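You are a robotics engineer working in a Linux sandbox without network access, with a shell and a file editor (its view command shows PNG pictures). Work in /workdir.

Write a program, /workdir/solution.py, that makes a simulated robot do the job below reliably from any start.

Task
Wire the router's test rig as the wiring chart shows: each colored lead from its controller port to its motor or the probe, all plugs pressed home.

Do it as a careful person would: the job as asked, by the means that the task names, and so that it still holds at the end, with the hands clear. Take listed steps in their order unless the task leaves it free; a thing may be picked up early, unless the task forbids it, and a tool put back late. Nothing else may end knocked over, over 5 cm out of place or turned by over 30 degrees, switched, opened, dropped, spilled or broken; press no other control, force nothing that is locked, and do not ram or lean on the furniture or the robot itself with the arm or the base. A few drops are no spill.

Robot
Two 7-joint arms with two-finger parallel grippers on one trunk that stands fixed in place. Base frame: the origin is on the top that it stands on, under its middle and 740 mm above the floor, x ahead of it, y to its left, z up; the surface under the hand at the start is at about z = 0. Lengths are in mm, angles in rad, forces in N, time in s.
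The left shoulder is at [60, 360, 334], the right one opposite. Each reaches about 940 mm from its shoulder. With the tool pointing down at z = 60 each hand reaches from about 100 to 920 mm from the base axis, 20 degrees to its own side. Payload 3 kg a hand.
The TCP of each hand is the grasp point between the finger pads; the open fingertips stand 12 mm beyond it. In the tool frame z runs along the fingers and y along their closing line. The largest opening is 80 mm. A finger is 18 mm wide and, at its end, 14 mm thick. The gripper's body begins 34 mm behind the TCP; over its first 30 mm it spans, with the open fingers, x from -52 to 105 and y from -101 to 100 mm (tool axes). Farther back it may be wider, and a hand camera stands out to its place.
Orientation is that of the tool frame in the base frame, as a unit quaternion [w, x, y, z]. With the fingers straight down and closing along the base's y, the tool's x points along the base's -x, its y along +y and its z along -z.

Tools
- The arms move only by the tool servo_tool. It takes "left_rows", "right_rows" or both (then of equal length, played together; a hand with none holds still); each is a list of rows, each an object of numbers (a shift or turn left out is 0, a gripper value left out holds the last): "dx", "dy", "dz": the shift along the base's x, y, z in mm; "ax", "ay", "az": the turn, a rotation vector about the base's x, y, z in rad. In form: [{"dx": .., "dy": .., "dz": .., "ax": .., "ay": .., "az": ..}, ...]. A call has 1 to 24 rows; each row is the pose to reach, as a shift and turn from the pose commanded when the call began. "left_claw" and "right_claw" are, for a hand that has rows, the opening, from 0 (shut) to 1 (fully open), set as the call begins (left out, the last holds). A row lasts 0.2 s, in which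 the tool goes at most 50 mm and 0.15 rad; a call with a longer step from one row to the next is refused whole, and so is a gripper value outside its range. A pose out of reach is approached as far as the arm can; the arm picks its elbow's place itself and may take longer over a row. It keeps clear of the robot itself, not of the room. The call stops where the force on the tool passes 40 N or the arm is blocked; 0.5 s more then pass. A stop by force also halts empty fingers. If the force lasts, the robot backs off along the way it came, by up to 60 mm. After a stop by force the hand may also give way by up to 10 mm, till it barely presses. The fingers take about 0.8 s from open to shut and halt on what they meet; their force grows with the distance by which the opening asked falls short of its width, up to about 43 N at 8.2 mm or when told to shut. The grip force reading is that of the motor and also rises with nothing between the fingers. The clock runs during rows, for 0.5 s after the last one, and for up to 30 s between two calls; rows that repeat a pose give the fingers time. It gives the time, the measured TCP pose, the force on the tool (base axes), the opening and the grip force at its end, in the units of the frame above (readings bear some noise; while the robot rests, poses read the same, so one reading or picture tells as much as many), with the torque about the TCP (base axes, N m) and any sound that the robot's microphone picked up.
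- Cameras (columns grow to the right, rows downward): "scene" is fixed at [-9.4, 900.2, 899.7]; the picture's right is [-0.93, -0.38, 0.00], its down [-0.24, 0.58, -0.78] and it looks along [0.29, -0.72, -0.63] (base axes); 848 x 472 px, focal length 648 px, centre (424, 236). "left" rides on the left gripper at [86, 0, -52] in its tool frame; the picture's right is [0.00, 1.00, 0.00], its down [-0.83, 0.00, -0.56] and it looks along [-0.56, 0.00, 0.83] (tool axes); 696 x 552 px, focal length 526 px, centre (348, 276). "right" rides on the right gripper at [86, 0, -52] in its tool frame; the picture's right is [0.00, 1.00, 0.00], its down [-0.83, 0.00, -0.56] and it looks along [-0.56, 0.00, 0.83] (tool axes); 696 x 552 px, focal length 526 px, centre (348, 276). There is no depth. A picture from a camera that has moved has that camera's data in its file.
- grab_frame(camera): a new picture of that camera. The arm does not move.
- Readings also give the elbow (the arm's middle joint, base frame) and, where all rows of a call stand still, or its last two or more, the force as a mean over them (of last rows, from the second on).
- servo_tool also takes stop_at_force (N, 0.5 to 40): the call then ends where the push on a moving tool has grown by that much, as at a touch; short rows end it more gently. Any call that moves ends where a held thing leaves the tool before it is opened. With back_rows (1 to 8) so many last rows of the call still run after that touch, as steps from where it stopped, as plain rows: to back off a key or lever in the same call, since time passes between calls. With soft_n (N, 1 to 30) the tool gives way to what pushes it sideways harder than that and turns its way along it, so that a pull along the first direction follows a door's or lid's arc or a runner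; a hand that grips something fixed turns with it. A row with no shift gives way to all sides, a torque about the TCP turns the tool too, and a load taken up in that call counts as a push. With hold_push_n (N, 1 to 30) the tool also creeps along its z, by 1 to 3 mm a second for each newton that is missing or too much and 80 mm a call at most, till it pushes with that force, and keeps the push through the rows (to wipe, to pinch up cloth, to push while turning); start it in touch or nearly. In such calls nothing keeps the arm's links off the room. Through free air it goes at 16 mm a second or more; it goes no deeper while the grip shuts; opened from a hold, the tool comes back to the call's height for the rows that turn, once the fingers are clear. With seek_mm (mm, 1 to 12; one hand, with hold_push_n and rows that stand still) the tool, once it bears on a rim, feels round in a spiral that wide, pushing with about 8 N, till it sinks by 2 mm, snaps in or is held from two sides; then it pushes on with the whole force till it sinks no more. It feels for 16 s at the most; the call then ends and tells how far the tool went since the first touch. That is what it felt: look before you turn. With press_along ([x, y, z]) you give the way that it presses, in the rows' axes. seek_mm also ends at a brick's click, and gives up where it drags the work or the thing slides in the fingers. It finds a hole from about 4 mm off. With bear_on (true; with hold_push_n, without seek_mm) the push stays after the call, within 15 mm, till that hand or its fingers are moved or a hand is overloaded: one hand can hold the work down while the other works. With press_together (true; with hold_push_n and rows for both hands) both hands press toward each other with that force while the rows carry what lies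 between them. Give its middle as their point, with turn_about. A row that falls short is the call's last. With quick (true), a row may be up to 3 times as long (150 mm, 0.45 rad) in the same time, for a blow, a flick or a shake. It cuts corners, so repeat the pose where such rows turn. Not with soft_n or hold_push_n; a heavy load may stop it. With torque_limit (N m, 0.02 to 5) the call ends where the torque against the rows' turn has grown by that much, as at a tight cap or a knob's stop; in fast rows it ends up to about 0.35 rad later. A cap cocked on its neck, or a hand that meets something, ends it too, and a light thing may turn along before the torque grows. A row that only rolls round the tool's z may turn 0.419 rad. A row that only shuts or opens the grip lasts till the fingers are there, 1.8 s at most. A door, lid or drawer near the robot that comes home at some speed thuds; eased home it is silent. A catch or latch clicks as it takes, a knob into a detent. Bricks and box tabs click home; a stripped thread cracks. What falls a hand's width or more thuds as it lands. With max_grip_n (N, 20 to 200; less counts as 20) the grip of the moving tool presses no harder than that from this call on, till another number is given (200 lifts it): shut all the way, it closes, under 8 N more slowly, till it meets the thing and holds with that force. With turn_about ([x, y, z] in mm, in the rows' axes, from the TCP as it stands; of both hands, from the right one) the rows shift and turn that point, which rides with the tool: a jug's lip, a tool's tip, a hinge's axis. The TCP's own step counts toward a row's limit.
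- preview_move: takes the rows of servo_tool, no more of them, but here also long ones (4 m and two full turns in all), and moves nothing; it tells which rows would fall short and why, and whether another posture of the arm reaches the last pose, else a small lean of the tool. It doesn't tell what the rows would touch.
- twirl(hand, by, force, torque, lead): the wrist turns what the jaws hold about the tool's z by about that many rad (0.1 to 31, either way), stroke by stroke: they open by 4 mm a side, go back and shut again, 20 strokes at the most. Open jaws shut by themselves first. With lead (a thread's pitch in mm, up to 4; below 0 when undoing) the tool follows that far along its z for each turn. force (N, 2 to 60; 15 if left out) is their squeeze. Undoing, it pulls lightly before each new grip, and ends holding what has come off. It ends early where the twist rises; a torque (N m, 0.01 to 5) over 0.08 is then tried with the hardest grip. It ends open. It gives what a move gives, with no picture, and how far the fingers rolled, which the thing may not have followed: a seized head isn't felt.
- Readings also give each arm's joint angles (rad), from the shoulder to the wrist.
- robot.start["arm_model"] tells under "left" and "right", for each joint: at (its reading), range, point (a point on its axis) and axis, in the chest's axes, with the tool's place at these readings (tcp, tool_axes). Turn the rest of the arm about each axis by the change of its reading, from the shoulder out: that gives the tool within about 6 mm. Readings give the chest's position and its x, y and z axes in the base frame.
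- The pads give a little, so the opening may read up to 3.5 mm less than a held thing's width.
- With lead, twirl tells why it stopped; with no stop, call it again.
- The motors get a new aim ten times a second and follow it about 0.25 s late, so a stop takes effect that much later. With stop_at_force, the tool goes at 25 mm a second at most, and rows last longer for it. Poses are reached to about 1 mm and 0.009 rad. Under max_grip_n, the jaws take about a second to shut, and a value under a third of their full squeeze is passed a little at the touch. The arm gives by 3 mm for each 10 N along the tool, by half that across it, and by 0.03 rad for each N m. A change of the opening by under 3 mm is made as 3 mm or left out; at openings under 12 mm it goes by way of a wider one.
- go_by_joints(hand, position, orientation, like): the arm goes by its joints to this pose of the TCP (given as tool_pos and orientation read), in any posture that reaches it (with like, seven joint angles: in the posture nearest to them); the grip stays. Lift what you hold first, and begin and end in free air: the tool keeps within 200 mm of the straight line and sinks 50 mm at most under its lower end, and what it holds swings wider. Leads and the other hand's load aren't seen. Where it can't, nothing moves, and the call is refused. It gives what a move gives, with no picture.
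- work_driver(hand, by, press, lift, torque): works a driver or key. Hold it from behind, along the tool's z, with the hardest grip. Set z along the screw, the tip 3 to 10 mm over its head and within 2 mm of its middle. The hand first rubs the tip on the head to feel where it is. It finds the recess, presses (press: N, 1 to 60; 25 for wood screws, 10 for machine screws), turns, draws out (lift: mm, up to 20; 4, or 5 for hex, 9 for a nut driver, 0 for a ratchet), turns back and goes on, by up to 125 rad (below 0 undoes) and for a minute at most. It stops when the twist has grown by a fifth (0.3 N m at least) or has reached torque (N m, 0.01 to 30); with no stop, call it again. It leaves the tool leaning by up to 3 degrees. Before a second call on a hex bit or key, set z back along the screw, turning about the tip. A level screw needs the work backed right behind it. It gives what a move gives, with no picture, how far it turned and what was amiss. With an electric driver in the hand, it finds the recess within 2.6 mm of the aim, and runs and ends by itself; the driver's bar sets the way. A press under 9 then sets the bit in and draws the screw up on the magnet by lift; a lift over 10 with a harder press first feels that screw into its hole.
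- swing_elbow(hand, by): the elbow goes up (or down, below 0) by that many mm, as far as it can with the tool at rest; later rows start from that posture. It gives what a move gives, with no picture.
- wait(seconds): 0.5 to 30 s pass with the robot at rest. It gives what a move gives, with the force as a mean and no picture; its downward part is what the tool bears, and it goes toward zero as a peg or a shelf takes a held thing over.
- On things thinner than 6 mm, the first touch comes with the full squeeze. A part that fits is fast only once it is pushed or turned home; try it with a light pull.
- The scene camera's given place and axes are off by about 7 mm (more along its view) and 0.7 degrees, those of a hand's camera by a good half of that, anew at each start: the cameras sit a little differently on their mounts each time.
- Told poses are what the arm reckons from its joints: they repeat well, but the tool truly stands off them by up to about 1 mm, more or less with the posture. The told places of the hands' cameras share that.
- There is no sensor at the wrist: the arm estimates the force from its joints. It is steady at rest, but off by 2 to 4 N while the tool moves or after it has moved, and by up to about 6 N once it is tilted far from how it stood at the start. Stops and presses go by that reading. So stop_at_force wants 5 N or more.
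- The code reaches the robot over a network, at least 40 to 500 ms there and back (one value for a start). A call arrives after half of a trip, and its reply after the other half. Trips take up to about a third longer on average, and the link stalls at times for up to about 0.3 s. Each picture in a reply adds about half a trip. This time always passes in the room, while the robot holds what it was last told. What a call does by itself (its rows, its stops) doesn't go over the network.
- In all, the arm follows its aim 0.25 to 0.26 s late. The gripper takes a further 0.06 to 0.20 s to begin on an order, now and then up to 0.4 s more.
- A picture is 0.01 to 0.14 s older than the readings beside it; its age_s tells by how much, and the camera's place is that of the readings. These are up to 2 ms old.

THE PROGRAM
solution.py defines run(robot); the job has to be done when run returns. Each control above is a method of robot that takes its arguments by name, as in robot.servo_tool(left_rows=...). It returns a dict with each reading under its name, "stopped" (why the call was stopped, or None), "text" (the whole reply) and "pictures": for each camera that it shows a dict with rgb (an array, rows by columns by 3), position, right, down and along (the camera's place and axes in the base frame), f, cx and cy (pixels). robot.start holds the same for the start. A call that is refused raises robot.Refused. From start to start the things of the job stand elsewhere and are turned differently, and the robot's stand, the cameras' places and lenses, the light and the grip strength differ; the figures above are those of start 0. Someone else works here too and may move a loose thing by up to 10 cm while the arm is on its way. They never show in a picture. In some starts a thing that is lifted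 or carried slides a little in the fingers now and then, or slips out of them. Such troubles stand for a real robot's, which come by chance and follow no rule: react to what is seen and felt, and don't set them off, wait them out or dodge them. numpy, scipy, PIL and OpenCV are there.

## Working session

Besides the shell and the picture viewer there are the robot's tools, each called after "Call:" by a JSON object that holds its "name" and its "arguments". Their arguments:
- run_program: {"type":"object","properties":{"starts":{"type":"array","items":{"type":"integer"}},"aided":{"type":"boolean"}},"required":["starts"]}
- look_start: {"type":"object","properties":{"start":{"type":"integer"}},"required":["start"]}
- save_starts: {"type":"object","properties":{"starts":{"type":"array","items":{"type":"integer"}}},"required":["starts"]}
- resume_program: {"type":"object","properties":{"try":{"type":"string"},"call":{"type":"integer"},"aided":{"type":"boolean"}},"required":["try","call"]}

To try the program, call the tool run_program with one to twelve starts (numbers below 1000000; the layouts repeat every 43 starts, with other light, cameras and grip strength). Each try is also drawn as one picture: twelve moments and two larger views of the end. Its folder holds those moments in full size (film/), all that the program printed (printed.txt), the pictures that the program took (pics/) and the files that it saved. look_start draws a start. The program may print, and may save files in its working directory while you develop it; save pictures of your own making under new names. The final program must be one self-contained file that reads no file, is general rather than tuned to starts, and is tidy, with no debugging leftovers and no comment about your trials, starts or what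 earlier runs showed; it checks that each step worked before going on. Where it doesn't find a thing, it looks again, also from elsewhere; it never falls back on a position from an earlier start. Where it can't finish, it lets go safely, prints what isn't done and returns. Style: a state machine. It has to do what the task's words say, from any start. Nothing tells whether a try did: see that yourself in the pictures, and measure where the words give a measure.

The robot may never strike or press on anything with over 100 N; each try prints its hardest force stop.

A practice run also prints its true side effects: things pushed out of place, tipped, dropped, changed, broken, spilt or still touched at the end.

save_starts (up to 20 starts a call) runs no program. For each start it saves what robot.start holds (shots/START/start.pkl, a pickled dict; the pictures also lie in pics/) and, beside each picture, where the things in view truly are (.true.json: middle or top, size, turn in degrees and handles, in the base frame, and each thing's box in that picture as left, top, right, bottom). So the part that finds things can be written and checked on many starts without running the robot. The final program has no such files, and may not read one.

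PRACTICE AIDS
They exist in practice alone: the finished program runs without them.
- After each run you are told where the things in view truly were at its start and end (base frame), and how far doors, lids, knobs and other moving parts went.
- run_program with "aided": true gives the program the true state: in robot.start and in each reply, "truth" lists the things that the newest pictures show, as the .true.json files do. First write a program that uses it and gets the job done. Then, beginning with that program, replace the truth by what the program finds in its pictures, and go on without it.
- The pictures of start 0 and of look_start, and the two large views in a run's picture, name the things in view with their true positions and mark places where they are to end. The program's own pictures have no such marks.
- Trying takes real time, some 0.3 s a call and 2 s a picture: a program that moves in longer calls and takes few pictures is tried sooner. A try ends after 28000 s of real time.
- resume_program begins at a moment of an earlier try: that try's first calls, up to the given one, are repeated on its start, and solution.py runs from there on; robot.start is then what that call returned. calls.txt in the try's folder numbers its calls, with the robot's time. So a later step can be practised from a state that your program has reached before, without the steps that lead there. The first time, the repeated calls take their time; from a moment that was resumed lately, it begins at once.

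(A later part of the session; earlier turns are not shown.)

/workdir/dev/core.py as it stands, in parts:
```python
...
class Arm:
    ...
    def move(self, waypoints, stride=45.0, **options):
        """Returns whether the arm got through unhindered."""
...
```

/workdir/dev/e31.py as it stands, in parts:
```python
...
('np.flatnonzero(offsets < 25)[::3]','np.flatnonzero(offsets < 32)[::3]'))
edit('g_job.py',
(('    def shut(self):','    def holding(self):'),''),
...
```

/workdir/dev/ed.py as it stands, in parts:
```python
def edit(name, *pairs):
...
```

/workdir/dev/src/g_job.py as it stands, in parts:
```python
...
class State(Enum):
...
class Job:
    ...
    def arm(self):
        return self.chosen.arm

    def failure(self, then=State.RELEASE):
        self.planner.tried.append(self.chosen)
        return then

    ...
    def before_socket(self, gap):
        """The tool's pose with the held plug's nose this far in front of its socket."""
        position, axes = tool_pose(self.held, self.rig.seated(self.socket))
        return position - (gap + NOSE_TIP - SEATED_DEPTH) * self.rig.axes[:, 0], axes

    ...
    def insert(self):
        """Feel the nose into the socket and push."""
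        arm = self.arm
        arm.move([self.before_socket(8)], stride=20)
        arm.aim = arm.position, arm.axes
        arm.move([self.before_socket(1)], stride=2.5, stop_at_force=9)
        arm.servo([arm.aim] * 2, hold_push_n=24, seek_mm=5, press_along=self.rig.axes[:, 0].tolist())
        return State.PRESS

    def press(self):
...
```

Call:
{"name": "run_program", "arguments": {"starts": [80,73,91,92,94,95,97,98,99,100,101,102], "aided": true}}

```text
start 80: the program ran to its end; ended at 814 s after 495 calls; force stops 0; side effects: none; picture: runs/047_start80/film.png
truly, at the start (base frame, mm): green lead middle [275.0, -184.0, 3.0]; green plug middle [249.0, 123.0, 8.0], turned 5.0 degrees; green plug middle [301.0, -491.0, 8.0], turned -175.0 degrees; yellow lead middle [398.0, -109.0, 3.0]; yellow plug middle [427.0, 197.0, 7.0], turned -6.0 degrees; yellow plug middle [367.0, -414.0, 7.0], turned 174.0 degrees; red lead middle [453.0, 58.0, 3.0]; red plug middle [453.0, 366.0, 8.0], turned 0.0 degrees; red plug middle [455.0, -250.0, 8.0], turned -180.0 degrees; blue lead middle [385.0, 91.0, 3.0]; blue plug middle [391.0, 399.0, 8.0], turned -1.0 degrees; blue plug middle [369.0, -217.0, 8.0], turned 172.0 degrees; wiring chart middle [724.0, -12.0, 133.0], turned -91.0 degrees
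truly, at the end (base frame, mm): green lead middle [314.0, 156.0, 19.0]; green plug middle [458.0, 304.0, 46.0], turned -89.0 degrees; green plug middle [458.0, -4.0, 46.0], turned -90.0 degrees; yellow lead middle [392.0, -158.0, 20.0]; yellow plug middle [457.0, -108.0, 45.0], turned -90.0 degrees; yellow plug middle [457.0, -241.0, 46.0], turned -80.0 degrees; red lead middle [341.0, -152.0, 19.0]; red plug middle [458.0, 48.0, 46.0], turned -90.0 degrees; red plug middle [458.0, -365.0, 47.0], turned -90.0 degrees; blue lead middle [308.0, 57.0, 23.0]; blue plug middle [458.0, 180.0, 47.0], turned -90.0 degrees; blue plug middle [458.0, -56.0, 45.0], turned -90.0 degrees
 bE bSbx+ yEx ySbx+ rE rSbx+ bE gE yS+ gSbx+ gSbx+ rEx!WITH@337 bR-1!WITH@345 bS+ rEx!WITH@382 rC!GRAS@392 rC rEx rS+ RESEAT(yc)@482+ | t=813.3 real 1566

start 73: the program ran to its end; ended at 660 s after 427 calls; force stops 0; side effects: none; picture: runs/047_start73/film.png
truly, at the start (base frame, mm): green lead middle [234.0, -51.0, 4.0]; green plug middle [254.0, 255.0, 8.0], turned -2.0 degrees; green plug middle [214.0, -358.0, 8.0], turned 176.0 degrees; yellow lead middle [246.0, 62.0, 3.0]; yellow plug middle [200.0, 360.0, 7.0], turned -2.0 degrees; yellow plug middle [296.0, -236.0, 7.0], turned -172.0 degrees; red lead middle [357.0, -80.0, 3.0]; red plug middle [323.0, 225.0, 8.0], turned 6.0 degrees; red plug middle [390.0, -386.0, 8.0], turned -174.0 degrees; blue lead middle [371.0, -20.0, 4.0]; blue plug middle [419.0, 281.0, 8.0], turned -9.0 degrees; blue plug middle [325.0, -319.0, 8.0], turned -179.0 degrees; wiring chart middle [713.0, 43.0, 133.0], turned -89.0 degrees
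truly, at the end (base frame, mm): green lead middle [313.0, 254.0, 20.0]; green plug middle [458.0, 405.0, 46.0], turned -90.0 degrees; green plug middle [458.0, 96.0, 46.0], turned -91.0 degrees; yellow lead middle [301.0, -78.0, 20.0]; yellow plug middle [458.0, -8.0, 46.0], turned -90.0 degrees; yellow plug middle [458.0, -140.0, 46.0], turned -90.0 degrees; red lead middle [338.0, -57.0, 20.0]; red plug middle [458.0, 148.0, 46.0], turned -89.0 degrees; red plug middle [458.0, -265.0, 46.0], turned -91.0 degrees; blue lead middle [312.0, 142.0, 17.0]; blue plug middle [458.0, 280.0, 46.0], turned -90.0 degrees; blue plug middle [458.0, 44.0, 46.0], turned -89.0 degrees
 bSbx+ rSbx+ bE!WITH@104 bR1!WITH@117 gCx gSbx+ ySbx+ rE rSbx+ bCx bSx+ gE ?@345 gS+ yCx ySx+ | t=660.0 real 1253

start 91: the program ran to its end; ended at 620 s after 392 calls; force stops 0; side effects: none; picture: runs/047_start91/film.png
truly, at the start (base frame, mm): green lead middle [239.0, -182.0, 3.0]; green plug middle [240.0, 126.0, 8.0], turned 0.0 degrees; green plug middle [238.0, -490.0, 8.0], turned 180.0 degrees; yellow lead middle [326.0, 15.0, 4.0]; yellow plug middle [396.0, 311.0, 7.0], turned -19.0 degrees; yellow plug middle [275.0, -286.0, 7.0], turned 169.0 degrees; red lead middle [378.0, 69.0, 3.0]; red plug middle [333.0, 372.0, 8.0], turned 3.0 degrees; red plug middle [425.0, -234.0, 8.0], turned -172.0 degrees; blue lead middle [369.0, -59.0, 4.0]; blue plug middle [430.0, 242.0, 8.0], turned -11.0 degrees; blue plug middle [345.0, -365.0, 8.0], turned 180.0 degrees; wiring chart middle [711.0, -13.0, 133.0], turned -89.0 degrees; calculator middle [680.0, 530.0, 10.0], turned -102.0 degrees
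truly, at the end (base frame, mm): green lead middle [313.0, 151.0, 21.0]; green plug middle [458.0, 305.0, 46.0], turned -90.0 degrees; green plug middle [458.0, -4.0, 45.0], turned -90.0 degrees; yellow lead middle [303.0, -157.0, 19.0]; yellow plug middle [458.0, -108.0, 46.0], turned -90.0 degrees; yellow plug middle [458.0, -240.0, 46.0], turned -90.0 degrees; red lead middle [340.0, -152.0, 20.0]; red plug middle [458.0, 48.0, 46.0], turned -90.0 degrees; red plug middle [458.0, -365.0, 46.0], turned -90.0 degrees; blue lead middle [310.0, 71.0, 17.0]; blue plug middle [458.0, 180.0, 46.0], turned -90.0 degrees; blue plug middle [458.0, -56.0, 46.0], turned -90.0 degrees
 bSbx+ yEx ySbx+ rSbx+ bCx bSx+ yC yS+ gE gSx+ gSx+ rE rS+ | t=619.1 real 1214

start 92: the program ran to its end; ended at 626 s after 360 calls; force stops 0; side effects: none; picture: runs/047_start92/film.png
truly, at the start (base frame, mm): green lead middle [208.0, -48.0, 3.0]; green plug middle [161.0, 257.0, 8.0], turned 9.0 degrees; green plug middle [255.0, -352.0, 8.0], turned -171.0 degrees; yellow lead middle [287.0, 20.0, 3.0]; yellow plug middle [262.0, 327.0, 7.0], turned 5.0 degrees; yellow plug middle [312.0, -287.0, 7.0], turned -175.0 degrees; red lead middle [392.0, -120.0, 3.0]; red plug middle [433.0, 183.0, 8.0], turned -8.0 degrees; red plug middle [343.0, -419.0, 8.0], turned 179.0 degrees; blue lead middle [373.0, -39.0, 4.0]; blue plug middle [375.0, 269.0, 8.0], turned 2.0 degrees; blue plug middle [403.0, -341.0, 8.0], turned -163.0 degrees; wiring chart middle [730.0, -52.0, 133.0], turned -90.0 degrees
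truly, at the end (base frame, mm): green lead middle [313.0, 156.0, 23.0]; green plug middle [458.0, 305.0, 47.0], turned -90.0 degrees; green plug middle [458.0, -4.0, 46.0], turned -90.0 degrees; yellow lead middle [305.0, -153.0, 20.0]; yellow plug middle [458.0, -108.0, 46.0], turned -90.0 degrees; yellow plug middle [458.0, -240.0, 46.0], turned -90.0 degrees; red lead middle [338.0, -157.0, 19.0]; red plug middle [458.0, 47.0, 46.0], turned -89.0 degrees; red plug middle [458.0, -365.0, 46.0], turned -90.0 degrees; blue lead middle [308.0, 58.0, 18.0]; blue plug middle [458.0, 180.0, 46.0], turned -90.0 degrees; blue plug middle [458.0, -56.0, 46.0], turned -90.0 degrees
 rEx rSbx+ bEx bSbx+ ySbx+ bS+ ySx+ gEx gSx+ rS+ gCx gSx+ | t=625.3 real 1239

start 94: the program ran to its end; ended at 878 s after 438 calls; force stops 0; side effects: none; picture: runs/047_start94/film.png
truly, at the start (base frame, mm): green lead middle [220.0, -86.0, 3.0]; green plug middle [151.0, 214.0, 8.0], turned 13.0 degrees; green plug middle [289.0, -386.0, 8.0], turned -167.0 degrees; yellow lead middle [374.0, 54.0, 4.0]; yellow plug middle [428.0, 356.0, 7.0], turned -7.0 degrees; yellow plug middle [317.0, -248.0, 7.0], turned 169.0 degrees; red lead middle [405.0, 52.0, 4.0]; red plug middle [345.0, 354.0, 8.0], turned 15.0 degrees; red plug middle [450.0, -250.0, 8.0], turned -170.0 degrees; blue lead middle [393.0, -33.0, 3.0]; blue plug middle [336.0, 268.0, 8.0], turned 9.0 degrees; blue plug middle [440.0, -336.0, 8.0], turned -172.0 degrees; wiring chart middle [721.0, -45.0, 133.0], turned -94.0 degrees
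truly, at the end (base frame, mm): green lead middle [314.0, 142.0, 20.0]; green plug middle [458.0, 305.0, 46.0], turned -89.0 degrees; green plug middle [458.0, -4.0, 46.0], turned -89.0 degrees; yellow lead middle [407.0, -86.0, 22.0]; yellow plug middle [458.0, -107.0, 46.0], turned -92.0 degrees; yellow plug middle [458.0, -240.0, 46.0], turned 90.0 degrees; red lead middle [339.0, -171.0, 20.0]; red plug middle [458.0, 48.0, 46.0], turned -89.0 degrees; red plug middle [458.0, -365.0, 47.0], turned -90.0 degrees; blue lead middle [382.0, 52.0, 18.0]; blue plug middle [458.0, 180.0, 46.0], turned -90.0 degrees; blue plug middle [458.0, -56.0, 46.0], turned -90.0 degrees
 rSbx+ bEx!WITH@67 gSx+ bE!WITH@103 bR-1x!WITH@113 bE!WITH@121 bSbx+ yE ySbx+ gCx gSx+ bEx bSbx+ rSxe ySbx+ rSx!WITH@385 rR1 rS+ | t=876.3 real 1578

start 95: the program ran to its end; ended at 741 s after 374 calls; force stops 0; side effects: none; picture: runs/047_start95/film.png
truly, at the start (base frame, mm): green lead middle [257.0, -59.0, 3.0]; green plug middle [210.0, 245.0, 8.0], turned 9.0 degrees; green plug middle [305.0, -364.0, 8.0], turned -171.0 degrees; yellow lead middle [327.0, 178.0, 3.0]; yellow plug middle [343.0, 485.0, 7.0], turned -3.0 degrees; yellow plug middle [312.0, -129.0, 7.0], turned 177.0 degrees; red lead middle [452.0, 12.0, 3.0]; red plug middle [458.0, 320.0, 8.0], turned -1.0 degrees; red plug middle [447.0, -296.0, 8.0], turned 179.0 degrees; blue lead middle [366.0, -5.0, 3.0]; blue plug middle [379.0, 302.0, 8.0], turned -2.0 degrees; blue plug middle [354.0, -313.0, 8.0], turned 178.0 degrees; wiring chart middle [719.0, 131.0, 133.0], turned -89.0 degrees
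truly, at the end (base frame, mm): green lead middle [312.0, 251.0, 21.0]; green plug middle [458.0, 405.0, 46.0], turned -90.0 degrees; green plug middle [458.0, 96.0, 46.0], turned -90.0 degrees; yellow lead middle [305.0, -52.0, 20.0]; yellow plug middle [458.0, -8.0, 46.0], turned -90.0 degrees; yellow plug middle [458.0, -140.0, 46.0], turned -90.0 degrees; red lead middle [338.0, -57.0, 19.0]; red plug middle [458.0, 148.0, 46.0], turned -89.0 degrees; red plug middle [458.0, -265.0, 46.0], turned -90.0 degrees; blue lead middle [312.0, 154.0, 18.0]; blue plug middle [458.0, 280.0, 46.0], turned -90.0 degrees; blue plug middle [458.0, 44.0, 46.0], turned -90.0 degrees
 bSbx+ yS+ gSbx+ ySx+ rEx rSbx+ bE bS+ rEx rSbx+ gCx gS+ | t=739.4 real 1266

start 97: the program ran to its end; ended at 591 s after 375 calls; force stops 0; side effects: none; picture: runs/047_start97/film.png
truly, at the start (base frame, mm): green lead middle [261.0, 143.0, 3.0]; green plug middle [257.0, 450.0, 8.0], turned 1.0 degrees; green plug middle [264.0, -166.0, 8.0], turned -179.0 degrees; yellow lead middle [411.0, 210.0, 4.0]; yellow plug middle [338.0, 506.0, 7.0], turned 9.0 degrees; yellow plug middle [451.0, -90.0, 7.0], turned 175.0 degrees; red lead middle [357.0, -6.0, 3.0]; red plug middle [328.0, 301.0, 8.0], turned 5.0 degrees; red plug middle [386.0, -312.0, 8.0], turned -175.0 degrees; blue lead middle [398.0, 115.0, 3.0]; blue plug middle [394.0, 422.0, 8.0], turned 11.0 degrees; blue plug middle [403.0, -191.0, 8.0], turned -177.0 degrees; wiring chart middle [716.0, 16.0, 133.0], turned -91.0 degrees
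truly, at the end (base frame, mm): green lead middle [313.0, 254.0, 21.0]; green plug middle [458.0, 405.0, 47.0], turned -90.0 degrees; green plug middle [458.0, 96.0, 46.0], turned -90.0 degrees; yellow lead middle [363.0, 5.0, 29.0]; yellow plug middle [458.0, -8.0, 46.0], turned -90.0 degrees; yellow plug middle [458.0, -140.0, 46.0], turned -91.0 degrees; red lead middle [340.0, -53.0, 18.0]; red plug middle [458.0, 148.0, 46.0], turned -90.0 degrees; red plug middle [458.0, -265.0, 46.0], turned -90.0 degrees; blue lead middle [313.0, 173.0, 17.0]; blue plug middle [458.0, 280.0, 46.0], turned -90.0 degrees; blue plug middle [458.0, 44.0, 46.0], turned -89.0 degrees
 gSbx+ bEx bSbx+ yS+ yE yS+ rSbx+ bS+ rE rSbx+ gE ?@348 gS+ | t=590.3 real 1125

start 98: the program ran to its end; ended at 758 s after 394 calls; force stops 0; side effects: none; picture: runs/047_start98/film.png
truly, at the start (base frame, mm): green lead middle [266.0, -92.0, 4.0]; green plug middle [259.0, 212.0, 8.0], turned -1.0 degrees; green plug middle [274.0, -395.0, 8.0], turned 173.0 degrees; yellow lead middle [259.0, -112.0, 4.0]; yellow plug middle [303.0, 192.0, 8.0], turned 174.0 degrees; yellow plug middle [185.0, -411.0, 8.0], turned -17.0 degrees; red lead middle [427.0, -99.0, 3.0]; red plug middle [418.0, 207.0, 8.0], turned -2.0 degrees; red plug middle [441.0, -406.0, 8.0], turned -178.0 degrees; blue lead middle [430.0, 5.0, 7.0]; blue plug middle [448.0, 305.0, 8.0], turned 14.0 degrees; blue plug middle [380.0, -292.0, 8.0], turned -178.0 degrees; wiring chart middle [719.0, -46.0, 133.0], turned -92.0 degrees
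truly, at the end (base frame, mm): green lead middle [313.0, 163.0, 22.0]; green plug middle [458.0, 305.0, 46.0], turned -90.0 degrees; green plug middle [458.0, -4.0, 46.0], turned -91.0 degrees; yellow lead middle [317.0, -117.0, 24.0]; yellow plug middle [457.0, -107.0, 46.0], turned 87.0 degrees; yellow plug middle [458.0, -240.0, 46.0], turned 90.0 degrees; red lead middle [339.0, -159.0, 20.0]; red plug middle [458.0, 48.0, 46.0], turned -89.0 degrees; red plug middle [458.0, -365.0, 46.0], turned -91.0 degrees; blue lead middle [309.0, 71.0, 17.0]; blue plug middle [458.0, 180.0, 46.0], turned -90.0 degrees; blue plug middle [458.0, -56.0, 46.0], turned -90.0 degrees
 bE bSbx+ ySbx+ rEx rSbx+ gSx+ rE rS+ bE bSx+ gSx+ yCx ySbx+ | t=756.1 real 1304

start 99: the program ran to its end; ended at 793 s after 478 calls; force stops 0; side effects: none; picture: runs/047_start99/film.png
truly, at the start (base frame, mm): green lead middle [203.0, 40.0, 3.0]; green plug middle [249.0, 344.0, 8.0], turned -9.0 degrees; yellow lead middle [305.0, 130.0, 3.0]; yellow plug middle [292.0, 438.0, 7.0], turned 2.0 degrees; yellow plug middle [319.0, -177.0, 7.0], turned -178.0 degrees; red lead middle [396.0, -17.0, 4.0]; red plug middle [448.0, 285.0, 8.0], turned -13.0 degrees; red plug middle [362.0, -323.0, 8.0], turned 172.0 degrees; blue lead middle [412.0, 92.0, 3.0]; blue plug middle [371.0, 394.0, 8.0], turned 5.0 degrees; blue plug middle [453.0, -212.0, 8.0], turned -173.0 degrees; wiring chart middle [724.0, 79.0, 133.0], turned -88.0 degrees; calculator middle [680.0, 630.0, 10.0], turned -102.0 degrees
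truly, at the end (base frame, mm): green lead middle [313.0, 253.0, 20.0]; green plug middle [458.0, 405.0, 46.0], turned -90.0 degrees; green plug middle [458.0, 96.0, 46.0], turned -90.0 degrees; yellow lead middle [302.0, -67.0, 19.0]; yellow plug middle [458.0, -8.0, 46.0], turned -90.0 degrees; yellow plug middle [458.0, -140.0, 46.0], turned -90.0 degrees; red lead middle [338.0, -57.0, 18.0]; red plug middle [458.0, 148.0, 46.0], turned -90.0 degrees; red plug middle [458.0, -265.0, 45.0], turned -90.0 degrees; blue lead middle [393.0, 135.0, 19.0]; blue plug middle [458.0, 280.0, 47.0], turned -90.0 degrees; blue plug middle [458.0, 44.0, 46.0], turned -90.0 degrees
 bEx bSbx+ ySbx+ yEx ySbx+ rEx!WITH@190 rR1!WITH@200 rEx rSbx+ rSbx+ bEx bSbx+ gCx gSbx+ gE gE ?@451 gS+ | t=792.0 real 1376

start 100: the program ran to its end; ended at 647 s after 407 calls; force stops 0; side effects: none; picture: runs/047_start100/film.png
truly, at the start (base frame, mm): green lead middle [211.0, -110.0, 3.0]; green plug middle [164.0, 195.0, 8.0], turned 9.0 degrees; green plug middle [258.0, -414.0, 8.0], turned -171.0 degrees; yellow lead middle [399.0, -86.0, 8.0]; yellow plug middle [416.0, 222.0, 7.0], turned -11.0 degrees; yellow plug middle [349.0, -387.0, 7.0], turned 163.0 degrees; red lead middle [402.0, -154.0, 4.0]; red plug middle [355.0, 141.0, 8.0], turned -5.0 degrees; red plug middle [429.0, -453.0, 8.0], turned 174.0 degrees; blue lead middle [412.0, 8.0, 3.0]; blue plug middle [400.0, 314.0, 8.0], turned 0.0 degrees; blue plug middle [401.0, -298.0, 8.0], turned 171.0 degrees; wiring chart middle [712.0, 72.0, 133.0], turned -90.0 degrees
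truly, at the end (base frame, mm): green lead middle [314.0, 151.0, 19.0]; green plug middle [458.0, 305.0, 46.0], turned -90.0 degrees; green plug middle [458.0, -4.0, 46.0], turned -90.0 degrees; yellow lead middle [300.0, -186.0, 24.0]; yellow plug middle [458.0, -108.0, 46.0], turned 90.0 degrees; yellow plug middle [458.0, -241.0, 46.0], turned 91.0 degrees; red lead middle [371.0, -156.0, 19.0]; red plug middle [458.0, 48.0, 46.0], turned -90.0 degrees; red plug middle [458.0, -365.0, 46.0], turned -90.0 degrees; blue lead middle [403.0, 24.0, 19.0]; blue plug middle [458.0, 180.0, 46.0], turned 90.0 degrees; blue plug middle [458.0, -56.0, 46.0], turned -90.0 degrees
 bEx bSbx+ yEx ySbx+ ?@144 rS+ ?@178 bSbx+ ?@215 yS+ gE gSx+ rE rS+ gCx gSx+ | t=646.4 real 1263

start 101: the program ran to its end; ended at 755 s after 427 calls; force stops 0; side effects: none; picture: runs/047_start101/film.png
truly, at the start (base frame, mm): green lead middle [209.0, -1.0, 3.0]; green plug middle [221.0, 307.0, 8.0], turned -2.0 degrees; green plug middle [197.0, -309.0, 8.0], turned 178.0 degrees; yellow lead middle [295.0, -8.0, 3.0]; yellow plug middle [294.0, 300.0, 7.0], turned 0.0 degrees; yellow plug middle [297.0, -315.0, 7.0], turned -180.0 degrees; red lead middle [396.0, 40.0, 3.0]; red plug middle [444.0, 344.0, 8.0], turned -10.0 degrees; red plug middle [337.0, -261.0, 8.0], turned 167.0 degrees; blue lead middle [358.0, -87.0, 4.0]; blue plug middle [377.0, 212.0, 8.0], turned -18.0 degrees; blue plug middle [353.0, -393.0, 8.0], turned 170.0 degrees; wiring chart middle [714.0, -12.0, 133.0], turned -92.0 degrees
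truly, at the end (base frame, mm): green lead middle [313.0, 154.0, 21.0]; green plug middle [458.0, 305.0, 46.0], turned -90.0 degrees; green plug middle [458.0, -4.0, 46.0], turned -90.0 degrees; yellow lead middle [306.0, -149.0, 19.0]; yellow plug middle [458.0, -108.0, 46.0], turned -90.0 degrees; yellow plug middle [458.0, -240.0, 46.0], turned -90.0 degrees; red lead middle [339.0, -157.0, 18.0]; red plug middle [458.0, 47.0, 47.0], turned -89.0 degrees; red plug middle [458.0, -365.0, 46.0], turned -90.0 degrees; blue lead middle [309.0, 70.0, 19.0]; blue plug middle [458.0, 180.0, 46.0], turned -91.0 degrees; blue plug middle [458.0, -56.0, 46.0], turned -90.0 degrees
 bS+ ySbx+ yE ?@116 rE ?@148 rSbx+ ?@185 rS+ ?@222 yS+ bE bS+ gCx ?g@344 gSx+ gE gS+ | t=754.1 real 1420

start 102: the program ran to its end; ended at 841 s after 438 calls; force stops 0; side effects: none; picture: runs/047_start102/film.png
truly, at the start (base frame, mm): green lead middle [264.0, -79.0, 3.0]; green plug middle [236.0, 227.0, 8.0], turned 5.0 degrees; green plug middle [293.0, -386.0, 8.0], turned -175.0 degrees; yellow lead middle [364.0, -7.0, 3.0]; yellow plug middle [367.0, 301.0, 7.0], turned 0.0 degrees; yellow plug middle [359.0, -315.0, 7.0], turned 178.0 degrees; red lead middle [424.0, -91.0, 3.0]; red plug middle [432.0, 217.0, 8.0], turned 0.0 degrees; red plug middle [419.0, -399.0, 8.0], turned -177.0 degrees; blue lead middle [409.0, -11.0, 3.0]; blue plug middle [415.0, 297.0, 8.0], turned -1.0 degrees; blue plug middle [397.0, -318.0, 8.0], turned 176.0 degrees; wiring chart middle [720.0, -32.0, 133.0], turned -88.0 degrees
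truly, at the end (base frame, mm): green lead middle [313.0, 191.0, 22.0]; green plug middle [458.0, 355.0, 47.0], turned -90.0 degrees; green plug middle [458.0, 46.0, 46.0], turned -90.0 degrees; yellow lead middle [303.0, -113.0, 19.0]; yellow plug middle [458.0, -58.0, 46.0], turned -90.0 degrees; yellow plug middle [458.0, -190.0, 46.0], turned -90.0 degrees; red lead middle [339.0, -107.0, 19.0]; red plug middle [458.0, 98.0, 46.0], turned -89.0 degrees; red plug middle [458.0, -315.0, 46.0], turned -90.0 degrees; blue lead middle [310.0, 103.0, 19.0]; blue plug middle [458.0, 230.0, 46.0], turned -90.0 degrees; blue plug middle [458.0, -6.0, 46.0], turned -89.0 degrees
 bEx bSbx+ ySbx+ rEx rSbx+ gSx+ yS+ bE bS+ rEx rSbx+ gCx gS-@386-@392!PULL@393 gS+ | t=839.4 real 1545
```

```bash
cd /workdir/runs; grep "truth" 047_start80/log.txt | sed -E 's/ [gbr]\([-0-9, ht]*\)//g' | uniq; echo; awk '/#37[0-9] pic/{f=1} f' 047_start102/log.txt | sed -n 1,75p | cut -c1-330
```

```text
  truth y(427,197,7 h84 t90) y(367,-414,7 h-96 t90)
  truth y(316,248,7 h109 t90) y(376,-361,8 h-91 t90)
  truth y(457,-108,47 h-1 t88) y(353,-467,8 h-109 t90)
  truth y(457,-108,47 h-2 t88) y(354,-467,8 h-120 t90)
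  truth y(457,-107,47 h-2 t88) y(458,-240,46 h0 t90)
  truth y(457,-107,47 h-3 t88) y(458,-240,46 h0 t90)
  truth y(457,-107,45 h-3 t94) y(458,-240,46 h0 t90)
  truth y(457,-107,45 h-3 t93) y(458,-240,46 h0 t90)
  truth y(457,-107,45 h-3 t93) y(457,-241,45 h32 t93)
  truth y(457,-107,45 h-3 t93) y(457,-241,46 h10 t91)
  truth y(457,-108,45 h0 t92) y(457,-241,46 h10 t91)

   #374 pic left
  grasp SIDES left g(216.4,96.6,7.5 h94 p-0.00 r0.00 s0.95) [216.62  93.63  19.5 ] lean 0.20 cost 19 -> the Y motor g(216,96,8 h94 t90) g(458,46,46 h1 t90)
== GRASP call 374
   #375 servo t=702.7 l n=1 [216.9, 93.8, 85.0] F [-0.6, -1.2, 0.2] w 31.4 j [-0.4, -0.2, 1.6, 2.9, 0.4, 0.5, -0.7]   
   #376 servo t=705.6 l n=10 [217.0, 94.3, 35.4] F [0.0, -1.5, 0.8] w 31.4 j [-1.0, -0.3, 2.3, 2.8, 0.7, 0.4, -0.9] {'stop_at_force': 12}  
   #377 servo t=707.6 l n=6 [216.1, 93.4, 19.8] F [-0.3, -1.3, 0.1] w 31.4 j [-1.1, -0.4, 2.4, 2.8, 0.8, 0.3, -0.9] {'stop_at_force': 6}  
   #378 servo t=709.2 l n=1 [216.2, 93.4, 19.9] F [-0.3, -1.2, 0.1] w 19.2 j [-1.1, -0.4, 2.4, 2.8, 0.8, 0.3, -0.9]   
== CARRY call 378
   #379 servo t=710.9 l n=4 [216.0, 93.2, 79.8] F [-0.7, -1.8, 0.5] w 19.2 j [-0.5, -0.2, 1.7, 2.9, 0.3, 0.5, -0.6]   
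   #381 servo t=715.7 l n=18 [421.4, 354.5, 81.1] F [-0.3, -1.2, 1.0] w 19.2 j [-2.7, -0.1, 2.9, 2.9, 0.7, -0.0, -3.7]   
== MEASURE call 381
   #382 servo t=716.8 l n=2 [421.5, 353.8, 80.9] F [-0.3, -1.6, 0.9] w 19.2 j [-2.7, -0.1, 2.9, 2.9, 0.7, -0.0, -3.7]   {'left hand out of reach, approached as far as the arm can': 'row 1 (row 1: joint 3, 7 at its end (1 is at the shoulder); short by 11.0 mm and 0.017 rad)'}
   #383 pic left
  held g(424.2,353.8,68.5 h0 p0.04 r0.00 s0.95) in tool [ 0.63  0.   12.69] was [ 0.63  0.   12.69] g(424,354,69 h1 t88) g(458,46,46 h1 t90)
== INSERT call 383
   #384 servo t=718.4 l n=2 [423.4, 353.9, 79.6] F [-0.5, -0.7, 1.0] w 19.2 j [-2.6, -0.1, 2.8, 2.9, 0.7, -0.0, -3.6]   {'left hand out of reach, approached as far as the arm can': 'row 1 (row 1: joint 3, 7 at its end (1 is at the shoulder); short by 12.0 mm and 0.017 rad)'}
   #385 servo t=719.8 l n=13 [426.9, 353.4, 78.1] F [-0.3, -0.1, 1.3] w 19.2 j [-2.7, -0.1, 2.8, 2.9, 0.7, -0.0, -3.6] {'stop_at_force': 9}  {'left hand out of reach, approached as far as the arm can': 'row 3 (row 3: joint 3, 7 at its end (1 is at the shoulder); short by 4.0 mm and 0.017 rad)'}
   #386 servo t=738.6 l n=2 [445.7, 351.6, 82.1] F [-9.3, 0.6, 2.0] w 19.2 j [-2.5, -0.2, 2.7, 2.8, 0.6, 0.0, -3.5] {'hold_push_n': 24, 'seek_mm': 5}  {'the left tool went since the first touch': [0.0, -1.8, 4.7]}
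== PRESS call 386
  depth -0.9
== PULL_OUT call 386
   #387 servo t=740.5 l n=5 [429.5, 350.5, 83.6] F [0.4, -2.9, 0.2] w 19.2 j [-2.5, -0.1, 2.7, 2.9, 0.6, 0.0, -3.5] {'stop_at_force': 30}  
== MEASURE call 387
   #388 servo t=741.6 l n=2 [427.6, 351.1, 79.1] F [-0.2, -2.5, 0.2] w 19.2 j [-2.6, -0.1, 2.8, 2.9, 0.7, -0.0, -3.6]   {'left hand out of reach, approached as far as the arm can': 'row 1 (row 1: joint 3, 7 at its end (1 is at the shoulder); short by 8.0 mm and 0.017 rad)'}
   #389 pic left
  held g(431.3,351.3,65.9 h0 p0.05 r0.01 s0.79) in tool [ 1.49 -0.07 13.59] was [ 0.63  0.   12.69] g(430,351,67 h1 t88) g(458,46,46 h0 t90)
== INSERT call 389
   #390 servo t=743.2 l n=2 [428.5, 351.4, 78.5] F [-0.4, -1.9, 0.3] w 19.2 j [-2.6, -0.1, 2.8, 2.9, 0.7, -0.0, -3.6]   {'left hand out of reach, approached as far as the arm can': 'row 1 (row 1: joint 3, 7 at its end (1 is at the shoulder); short by 11.0 mm and 0.035 rad)'}
   #391 servo t=744.7 l n=11 [431.6, 350.9, 76.6] F [0.2, -1.9, -0.9] w 19.2 j [-2.7, -0.2, 2.9, 2.8, 0.7, -0.0, -3.7] {'stop_at_force': 9}  {'left hand out of reach, approached as far as the arm can': 'row 3 (row 3: joint 3, 7 at its end (1 is at the shoulder); short by 4.0 mm and 0.017 rad)'}
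   #392 servo t=763.1 l n=2 [445.6, 348.7, 81.0] F [-7.4, 1.8, 1.9] w 19.2 j [-2.5, -0.2, 2.7, 2.8, 0.6, 0.0, -3.5] {'hold_push_n': 24, 'seek_mm': 5}  {'the left tool went since the first touch': [0.0, -2.6, 5.0]}
== PRESS call 392
  depth 0.0
== PULL_OUT call 392
   #393 servo t=765.1 l n=6 [428.8, 347.8, 82.7] F [0.6, -1.0, 0.9] w 19.2 j [-2.5, -0.1, 2.7, 2.9, 0.6, -0.0, -3.5] {'stop_at_force': 30}  
  FAILED in PULL_OUT
== SET_DOWN call 393
   #394 servo t=766.5 l n=3 [393.7, 347.9, 82.8] F [0.1, -1.0, 0.7] w 19.2 j [-2.5, -0.1, 2.8, 3.0, 0.7, -0.1, -3.6]   
   #395 servo t=767.7 l n=2 [393.9, 348.0, 82.7] F [0.1, -0.8, 0.6] w 19.2 j [-2.5, -0.1, 2.8, 3.0, 0.7, -0.1, -3.6]   
   #398 servo t=775.1 l n=16 [289.0, 92.4, 69.6] F [-0.3, -2.2, -0.1] w 19.2 j [-1.0, -0.3, 2.1, 2.8, 0.3, 0.4, -1.1]   
   #399 servo t=776.4 l n=2 [289.3, 92.2, 30.1] F [-0.4, -2.2, 2.2] w 19.2 j [-1.3, -0.4, 2.4, 2.7, 0.5, 0.3, -1.2]   
   #400 servo t=778.2 l n=4 [288.3, 92.4, 22.2] F [-0.3, -2.0, 2.3] w 19.2 j [-1.3, -0.4, 2.5, 2.7, 0.5, 0.3, -1.2] {'stop_at_force': 6} stopped in row 4 (left hand): the force on the tool changed by as much as was asked; the commanded pose now li 
   #401 servo t=779.5 l n=2 [289.5, 92.5, 22.4] F [-0.7, -1.9, 1.6] w 19.2 j [-1.3, -0.4, 2.5, 2.7, 0.5, 0.3, -1.2] {'stop_at_force': 6} stopped in row 2 (left hand): the force on the tool changed by as much as was asked; the commanded pose now li 
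== RELEASE call 401
   #402 servo t=780.9 l n=1 [289.5, 92.5, 22.3] F [-0.4, -2.3, 0.7] w 31.2 j [-1.3, -0.4, 2.5, 2.7, 0.5, 0.3, -1.2]   
== SURVEY call 402
   #403 servo t=782.4 l n=3 [290.2, 92.9, 80.4] F [0.1, -1.5, -1.2] w 31.2 j [-0.9, -0.3, 1.9, 2.8, 0.2, 0.4, -1.1]   
   #405 servo t=787.5 l n=20 [415.2, 374.9, 380.3] F [0.1, -0.5, 0.0] w 31.2 j [0.1, -0.8, -0.3, 2.7, 0.2, 1.0, -3.3]   
   #407 servo t=790.9 r n=11 [415.3, -374.8, 379.8] F [-0.1, -0.5, -1.0] w 22.2 j [0.2, -0.8, -0.3, 2.7, 0.1, 1.0, -3.3]   
   #408 pic left
   #409 pic right
  scene g(290,99 h50 s0.9)  filled 11111110
  truth g(291,96,8 h48 t87) g(458,46,46 h0 t90) y(458,-58,46 h0 t90) y(458,-190,46 h0 t90) r(458,98,46 h0 t90) r(458,-315,46 h0 t90) b(458,230,46 h0 t90) b(458,-6,46 h1 t90)
== PLAN call 409
   #410 servo t=795.0 l n=6 [400.7, 620.6, 400.2] F [-0.5, -1.5, -0.4] w 31.2 j [-0.3, -0.5, -0.3, 2.4, -0.1, 1.1, -3.0]   
   #410 servo t=795.0 r n=6 [400.4, -620.2, 399.6] F [1.0, 1.7, 0.6] w 22.2 j [-0.2, -0.5, -0.4, 2.4, -0.2, 1.1, -3.0]   
  grasp SIDES left g(290.6,99.3,7.5 h50 p-0.00 r0.00 s0.88) [288.66  97.04  16.  ] lean 0.20 cost 14 -> the Y motor 
== INSPECT call 412
   #414 servo t=801.1 l n=20 [319.0, 96.2, 119.7] F [1.0, -1.8, 0.9] w 31.2 j [-0.2, -0.1, 1.0, 2.8, -0.3, 0.5, -1.2]   
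   #415 servo t=802.5 l n=3 [288.8, 96.7, 84.4] F [0.1, -2.1, 1.3] w 31.2 j [-0.2, 0.1, 1.1, 2.8, -0.8, 0.4, -0.7]   
   #416 pic left
  grasp SIDES left g(291.6,96.5,7.9 h48 p-0.00 r0.00 s0.96) [289.63  94.22  16.43] lean 0.20 cost 14 -> the Y motor g(291,96,8 h48 t87) g(458,46,46 h0 t90)
== GRASP call 416
   #417 servo t=804.5 l n=1 [289.6, 93.3, 84.3] F [0.5, -2.4, 0.1] w 31.2 j [-0.2, 0.1, 1.0, 2.8, -0.8, 0.4, -0.7]   
   #418 servo t=807.5 l n=11 [289.8, 93.6, 31.7] F [-0.4, -1.8, 1.3] w 31.2 j [-0.0, 0.4, 0.8, 2.7, -1.2, 0.5, -0.4] {'stop_at_force': 12}  
   #419 servo t=809.5 l n=6 [289.6, 94.0, 16.9] F [0.1, -1.8, 0.4] w 31.2 j [0.0, 0.4, 0.7, 2.7, -1.3, 0.5, -0.3] {'stop_at_force': 6}  
   #420 servo t=810.8 l n=1 [289.4, 94.2, 16.9] F [0.6, -2.0, 0.5] w 19.4 j [0.0, 0.4, 0.7, 2.7, -1.4, 0.5, -0.3]   
== CARRY call 420
   #421 servo t=812.4 l n=4 [288.9, 93.6, 79.8] F [0.3, -2.2, -0.3] w 19.4 j [-0.2, 0.1, 1.0, 2.8, -0.9, 0.4, -0.7]   
   #423 servo t=816.7 l n=15 [420.9, 354.3, 79.6] F [-1.3, -2.5, -0.3] w 19.4 j [-0.7, 0.2, 0.4, 2.8, -1.3, 0.0, -2.1]   
== MEASURE call 423
   #424 servo t=817.9 l n=2 [421.0, 354.4, 53.8] F [-0.4, -0.9, 0.2] w 19.4 j [-0.6, 0.3, 0.3, 2.7, -1.7, 0.0, -1.7]   
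   #425 pic left
  held g(424.2,354.4,44.8 h-0 p0.00 r-0.00 s0.96) in tool [ 1.36 -0.    9.42] was [ 1.36 -0.    9.42] g(423,354,46 h0 t88) g(458,46,46 h1 t90)
== INSERT call 425
   #426 servo t=819.6 l n=1 [437.3, 354.5, 54.8] F [0.3, -1.7, 0.1] w 19.4 j [-0.6, 0.3, 0.3, 2.7, -1.6, 0.0, -1.9]   
```

```bash
cd /workdir/runs; awk '/== INSPECT/{f=1} f' 039_start66/log.txt | sed -n 1,50p | cut -c1-330
```

```text
== INSPECT call 29
   #31 servo t=46.0 l n=20 [385.0, -183.7, 234.5] F [0.4, 1.4, 1.4] w 32.1 j [1.4, 0.3, -0.3, 2.0, 0.1, 0.7, -3.2]   
   #32 servo t=49.4 l n=9 [343.7, -396.2, 85.0] F [-1.3, 0.6, 0.2] w 32.1 j [1.3, 1.1, -0.1, 1.1, 0.2, 0.8, -3.5]   
   #33 pic left
  grasp SIDES left g(345.4,-399.0,7.5 h-82 p-0.00 r0.00 s0.95) [ 345.   -395.99   16.  ] lean 0.20 cost 20 -> the controller's Y port g(258,211,8 h98 t90) g(345,-399,8 h-82 t90)
== GRASP call 33
   #34 servo t=51.4 l n=1 [344.7, -395.9, 85.0] F [-0.5, -1.0, 0.5] w 32.1 j [1.3, 1.1, -0.1, 1.1, 0.2, 0.8, -3.5]   
   #35 servo t=54.4 l n=11 [344.9, -395.9, 32.4] F [0.8, 1.1, 1.4] w 32.1 j [1.3, 1.2, -0.1, 1.0, 0.2, 0.7, -3.5] {'stop_at_force': 12}  
   #36 servo t=56.8 l n=8 [344.9, -396.2, 15.7] F [0.2, 2.8, 2.1] w 32.1 j [1.3, 1.2, -0.1, 1.0, 0.2, 0.7, -3.5] {'stop_at_force': 6}  
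   #37 servo t=58.1 l n=1 [344.8, -396.2, 15.7] F [0.4, 2.7, 1.9] w 19.4 j [1.3, 1.2, -0.1, 1.0, 0.2, 0.7, -3.5]   
== CARRY call 37
   #38 servo t=59.7 l n=4 [345.0, -395.8, 80.1] F [0.1, 1.3, 0.3] w 19.4 j [1.3, 1.1, -0.1, 1.1, 0.2, 0.8, -3.5]   
   #40 servo t=64.2 l n=17 [420.6, 46.6, 80.3] F [-0.8, 0.9, 0.7] w 19.4 j [1.5, 0.4, -0.7, 2.5, 0.5, 0.2, -2.7]   
== MEASURE call 40
   #41 servo t=65.3 l n=2 [420.9, 46.5, 53.8] F [-0.1, 2.0, 1.1] w 19.4 j [1.4, 0.5, -0.5, 2.5, 0.5, 0.1, -2.7]   
   #42 pic left
  held g(424.8,46.9,42.8 h1 p-0.13 r-0.01 s0.75) in tool [ 1.65 -0.42 11.61] was [ 1.1 -0.   8.6] g(260,377,8 h71 t90) g(423,47,46 h-1 t90)
== INSERT call 42
   #43 servo t=67.0 l n=1 [438.2, 46.2, 56.8] F [-1.2, 1.1, 0.4] w 19.4 j [1.3, 0.4, -0.5, 2.4, 0.5, 0.3, -2.8]   
   #44 servo t=68.5 l n=3 [445.3, 45.4, 57.8] F [0.9, 1.1, 1.4] w 19.4 j [1.3, 0.5, -0.5, 2.4, 0.5, 0.3, -2.8] {'stop_at_force': 9}  
   #45 servo t=79.6 l n=2 [451.4, 45.7, 58.5] F [-1.9, 1.0, 0.3] w 19.4 j [1.2, 0.4, -0.5, 2.4, 0.5, 0.4, -2.8] {'hold_push_n': 24, 'seek_mm': 5} stopped in row 2 (left hand): it sank and bears again, or is held from two sides; the commanded pose is now th {'the left tool went since the first touch': [2.7, -0.3, 0.6]}
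== PRESS call 45
   #46 servo t=81.6 l n=6 [451.5, 45.6, 57.6] F [-19.5, 4.6, 7.5] w 19.4 j [1.2, 0.5, -0.5, 2.4, 0.5, 0.3, -2.8] {'hold_push_n': 20}  
   #47 servo t=92.7 l n=2 [452.3, 46.0, 57.7] F [-0.3, 0.9, 1.0] w 19.4 j [1.2, 0.4, -0.4, 2.4, 0.4, 0.3, -2.8] {'hold_push_n': 30, 'seek_mm': 3} stopped in row 2 (left hand): it sank and bears again, or is held from two sides; the commanded pose is now th {'the left tool went since the first touch': [0.7, 0.5, -0.1]}
  depth 6.2
== PULL_OUT call 47
   #48 servo t=94.9 l n=7 [426.1, 45.9, 57.6] F [0.2, 1.4, -0.4] w 19.4 j [1.2, 0.4, -0.4, 2.4, 0.4, 0.3, -2.7] {'stop_at_force': 30}  
== MEASURE call 48
   #49 servo t=95.9 l n=1 [420.8, 45.5, 57.2] F [-0.2, 0.4, 0.3] w 19.4 j [1.2, 0.4, -0.4, 2.5, 0.4, 0.3, -2.7]   
   #50 pic left
  held g(423.6,45.6,46.4 h1 p-0.13 r-0.01 s0.65) in tool [ 2.04 -0.09 10.93] was [ 1.1 -0.   8.6] g(260,378,8 h61 t90) g(422,46,49 h-1 t84)
== INSERT call 50
   #51 servo t=97.6 l n=1 [439.3, 46.0, 56.6] F [0.4, 1.5, -0.7] w 19.4 j [1.1, 0.4, -0.4, 2.3, 0.4, 0.5, -2.8]   
   #52 servo t=99.0 l n=3 [445.8, 46.6, 56.7] F [0.9, 1.0, 1.2] w 19.4 j [1.1, 0.4, -0.4, 2.3, 0.4, 0.5, -2.8] {'stop_at_force': 9}  
   #53 servo t=112.5 l n=2 [452.5, 46.6, 59.7] F [-0.8, 0.3, 1.0] w 19.4 j [1.0, 0.4, -0.3, 2.3, 0.4, 0.6, -2.8] {'hold_push_n': 24, 'seek_mm': 5} stopped in row 2 (left hand): it sank and bears again, or is held from two sides; the commanded pose is now th {'the left tool went since the first touch': [3.6, 0.5, 3.0]}
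== PRESS call 53
   #54 servo t=114.5 l n=6 [453.0, 46.5, 57.0] F [-20.2, 2.4, 4.1] w 19.4 j [1.1, 0.4, -0.4, 2.3, 0.4, 0.4, -2.8] {'hold_push_n': 20}  
   #55 servo t=120.8 l n=2 [453.5, 45.9, 56.6] F [-0.9, 1.7, -1.0] w 19.4 j [1.1, 0.4, -0.4, 2.4, 0.4, 0.4, -2.7] {'hold_push_n': 30, 'seek_mm': 3} stopped in row 2 (left hand): it sank and bears again, or is held from two sides; the commanded pose is now th {'the left tool went since the first touch': [0.5, -0.6, -0.5]}
  depth 6.9
== PULL_OUT call 55
   #56 servo t=123.0 l n=7 [426.3, 45.5, 56.7] F [1.2, 1.7, 1.1] w 19.4 j [1.1, 0.4, -0.3, 2.4, 0.3, 0.4, -2.7] {'stop_at_force': 30}  
  FAILED in PULL_OUT
== SET_DOWN call 56
   #57 servo t=124.5 l n=3 [390.8, 46.7, 56.3] F [1.3, 0.2, 0.4] w 19.4 j [1.2, 0.3, -0.3, 2.5, 0.3, 0.3, -2.6]   
   #58 servo t=125.6 l n=2 [391.4, 45.9, 70.0] F [0.0, 2.5, 0.3] w 19.4 j [1.2, 0.3, -0.4, 2.5, 0.3, 0.4, -2.6]   
   #61 servo t=130.7 l n=17 [361.5, -322.7, 69.9] F [0.0, 1.7, 1.0] w 19.2 j [1.2, 1.0, -0.0, 1.2, 0.0, 1.0, -3.3]   
   #62 servo t=132.1 l n=3 [361.8, -323.0, 29.3] F [0.1, 1.7, 1.8] w 19.2 j [1.2, 1.1, -0.1, 1.2, 0.0, 1.0, -3.3]   
   #63 servo t=133.7 l n=4 [361.8, -322.8, 17.7] F [0.2, 2.4, 2.2] w 19.2 j [1.2, 1.1, -0.1, 1.1, 0.0, 1.0, -3.3] {'stop_at_force': 6}  
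== RELEASE call 63
   #64 servo t=134.9 l n=1 [361.8, -322.9, 17.6] F [0.4, 2.1, 1.7] w 31.2 j [1.2, 1.1, -0.1, 1.1, 0.0, 1.0, -3.3]   
```

```bash
cd /workdir/dev; python3 - <<'EOF'
from ed import edit
edit('g_job.py',
('''        """Feel the nose into the socket and push."""
''','''        """Bring the nose up to the socket, feel it in and push."""
'''),
('''        arm.move([self.before_socket(1)], stride=2.5, stop_at_force=9)
''','''        arm.move([self.before_socket(1)], stride=2.5, stop_at_force=9)
        if np.linalg.norm((arm.position - self.before_socket(1)[0]) @ self.rig.axes[:, 1:]) > 4:
            return self.failure(State.SET_DOWN)
'''))
EOF
cp -r src src_048; ./build.sh log
```

```text
built 1909
```

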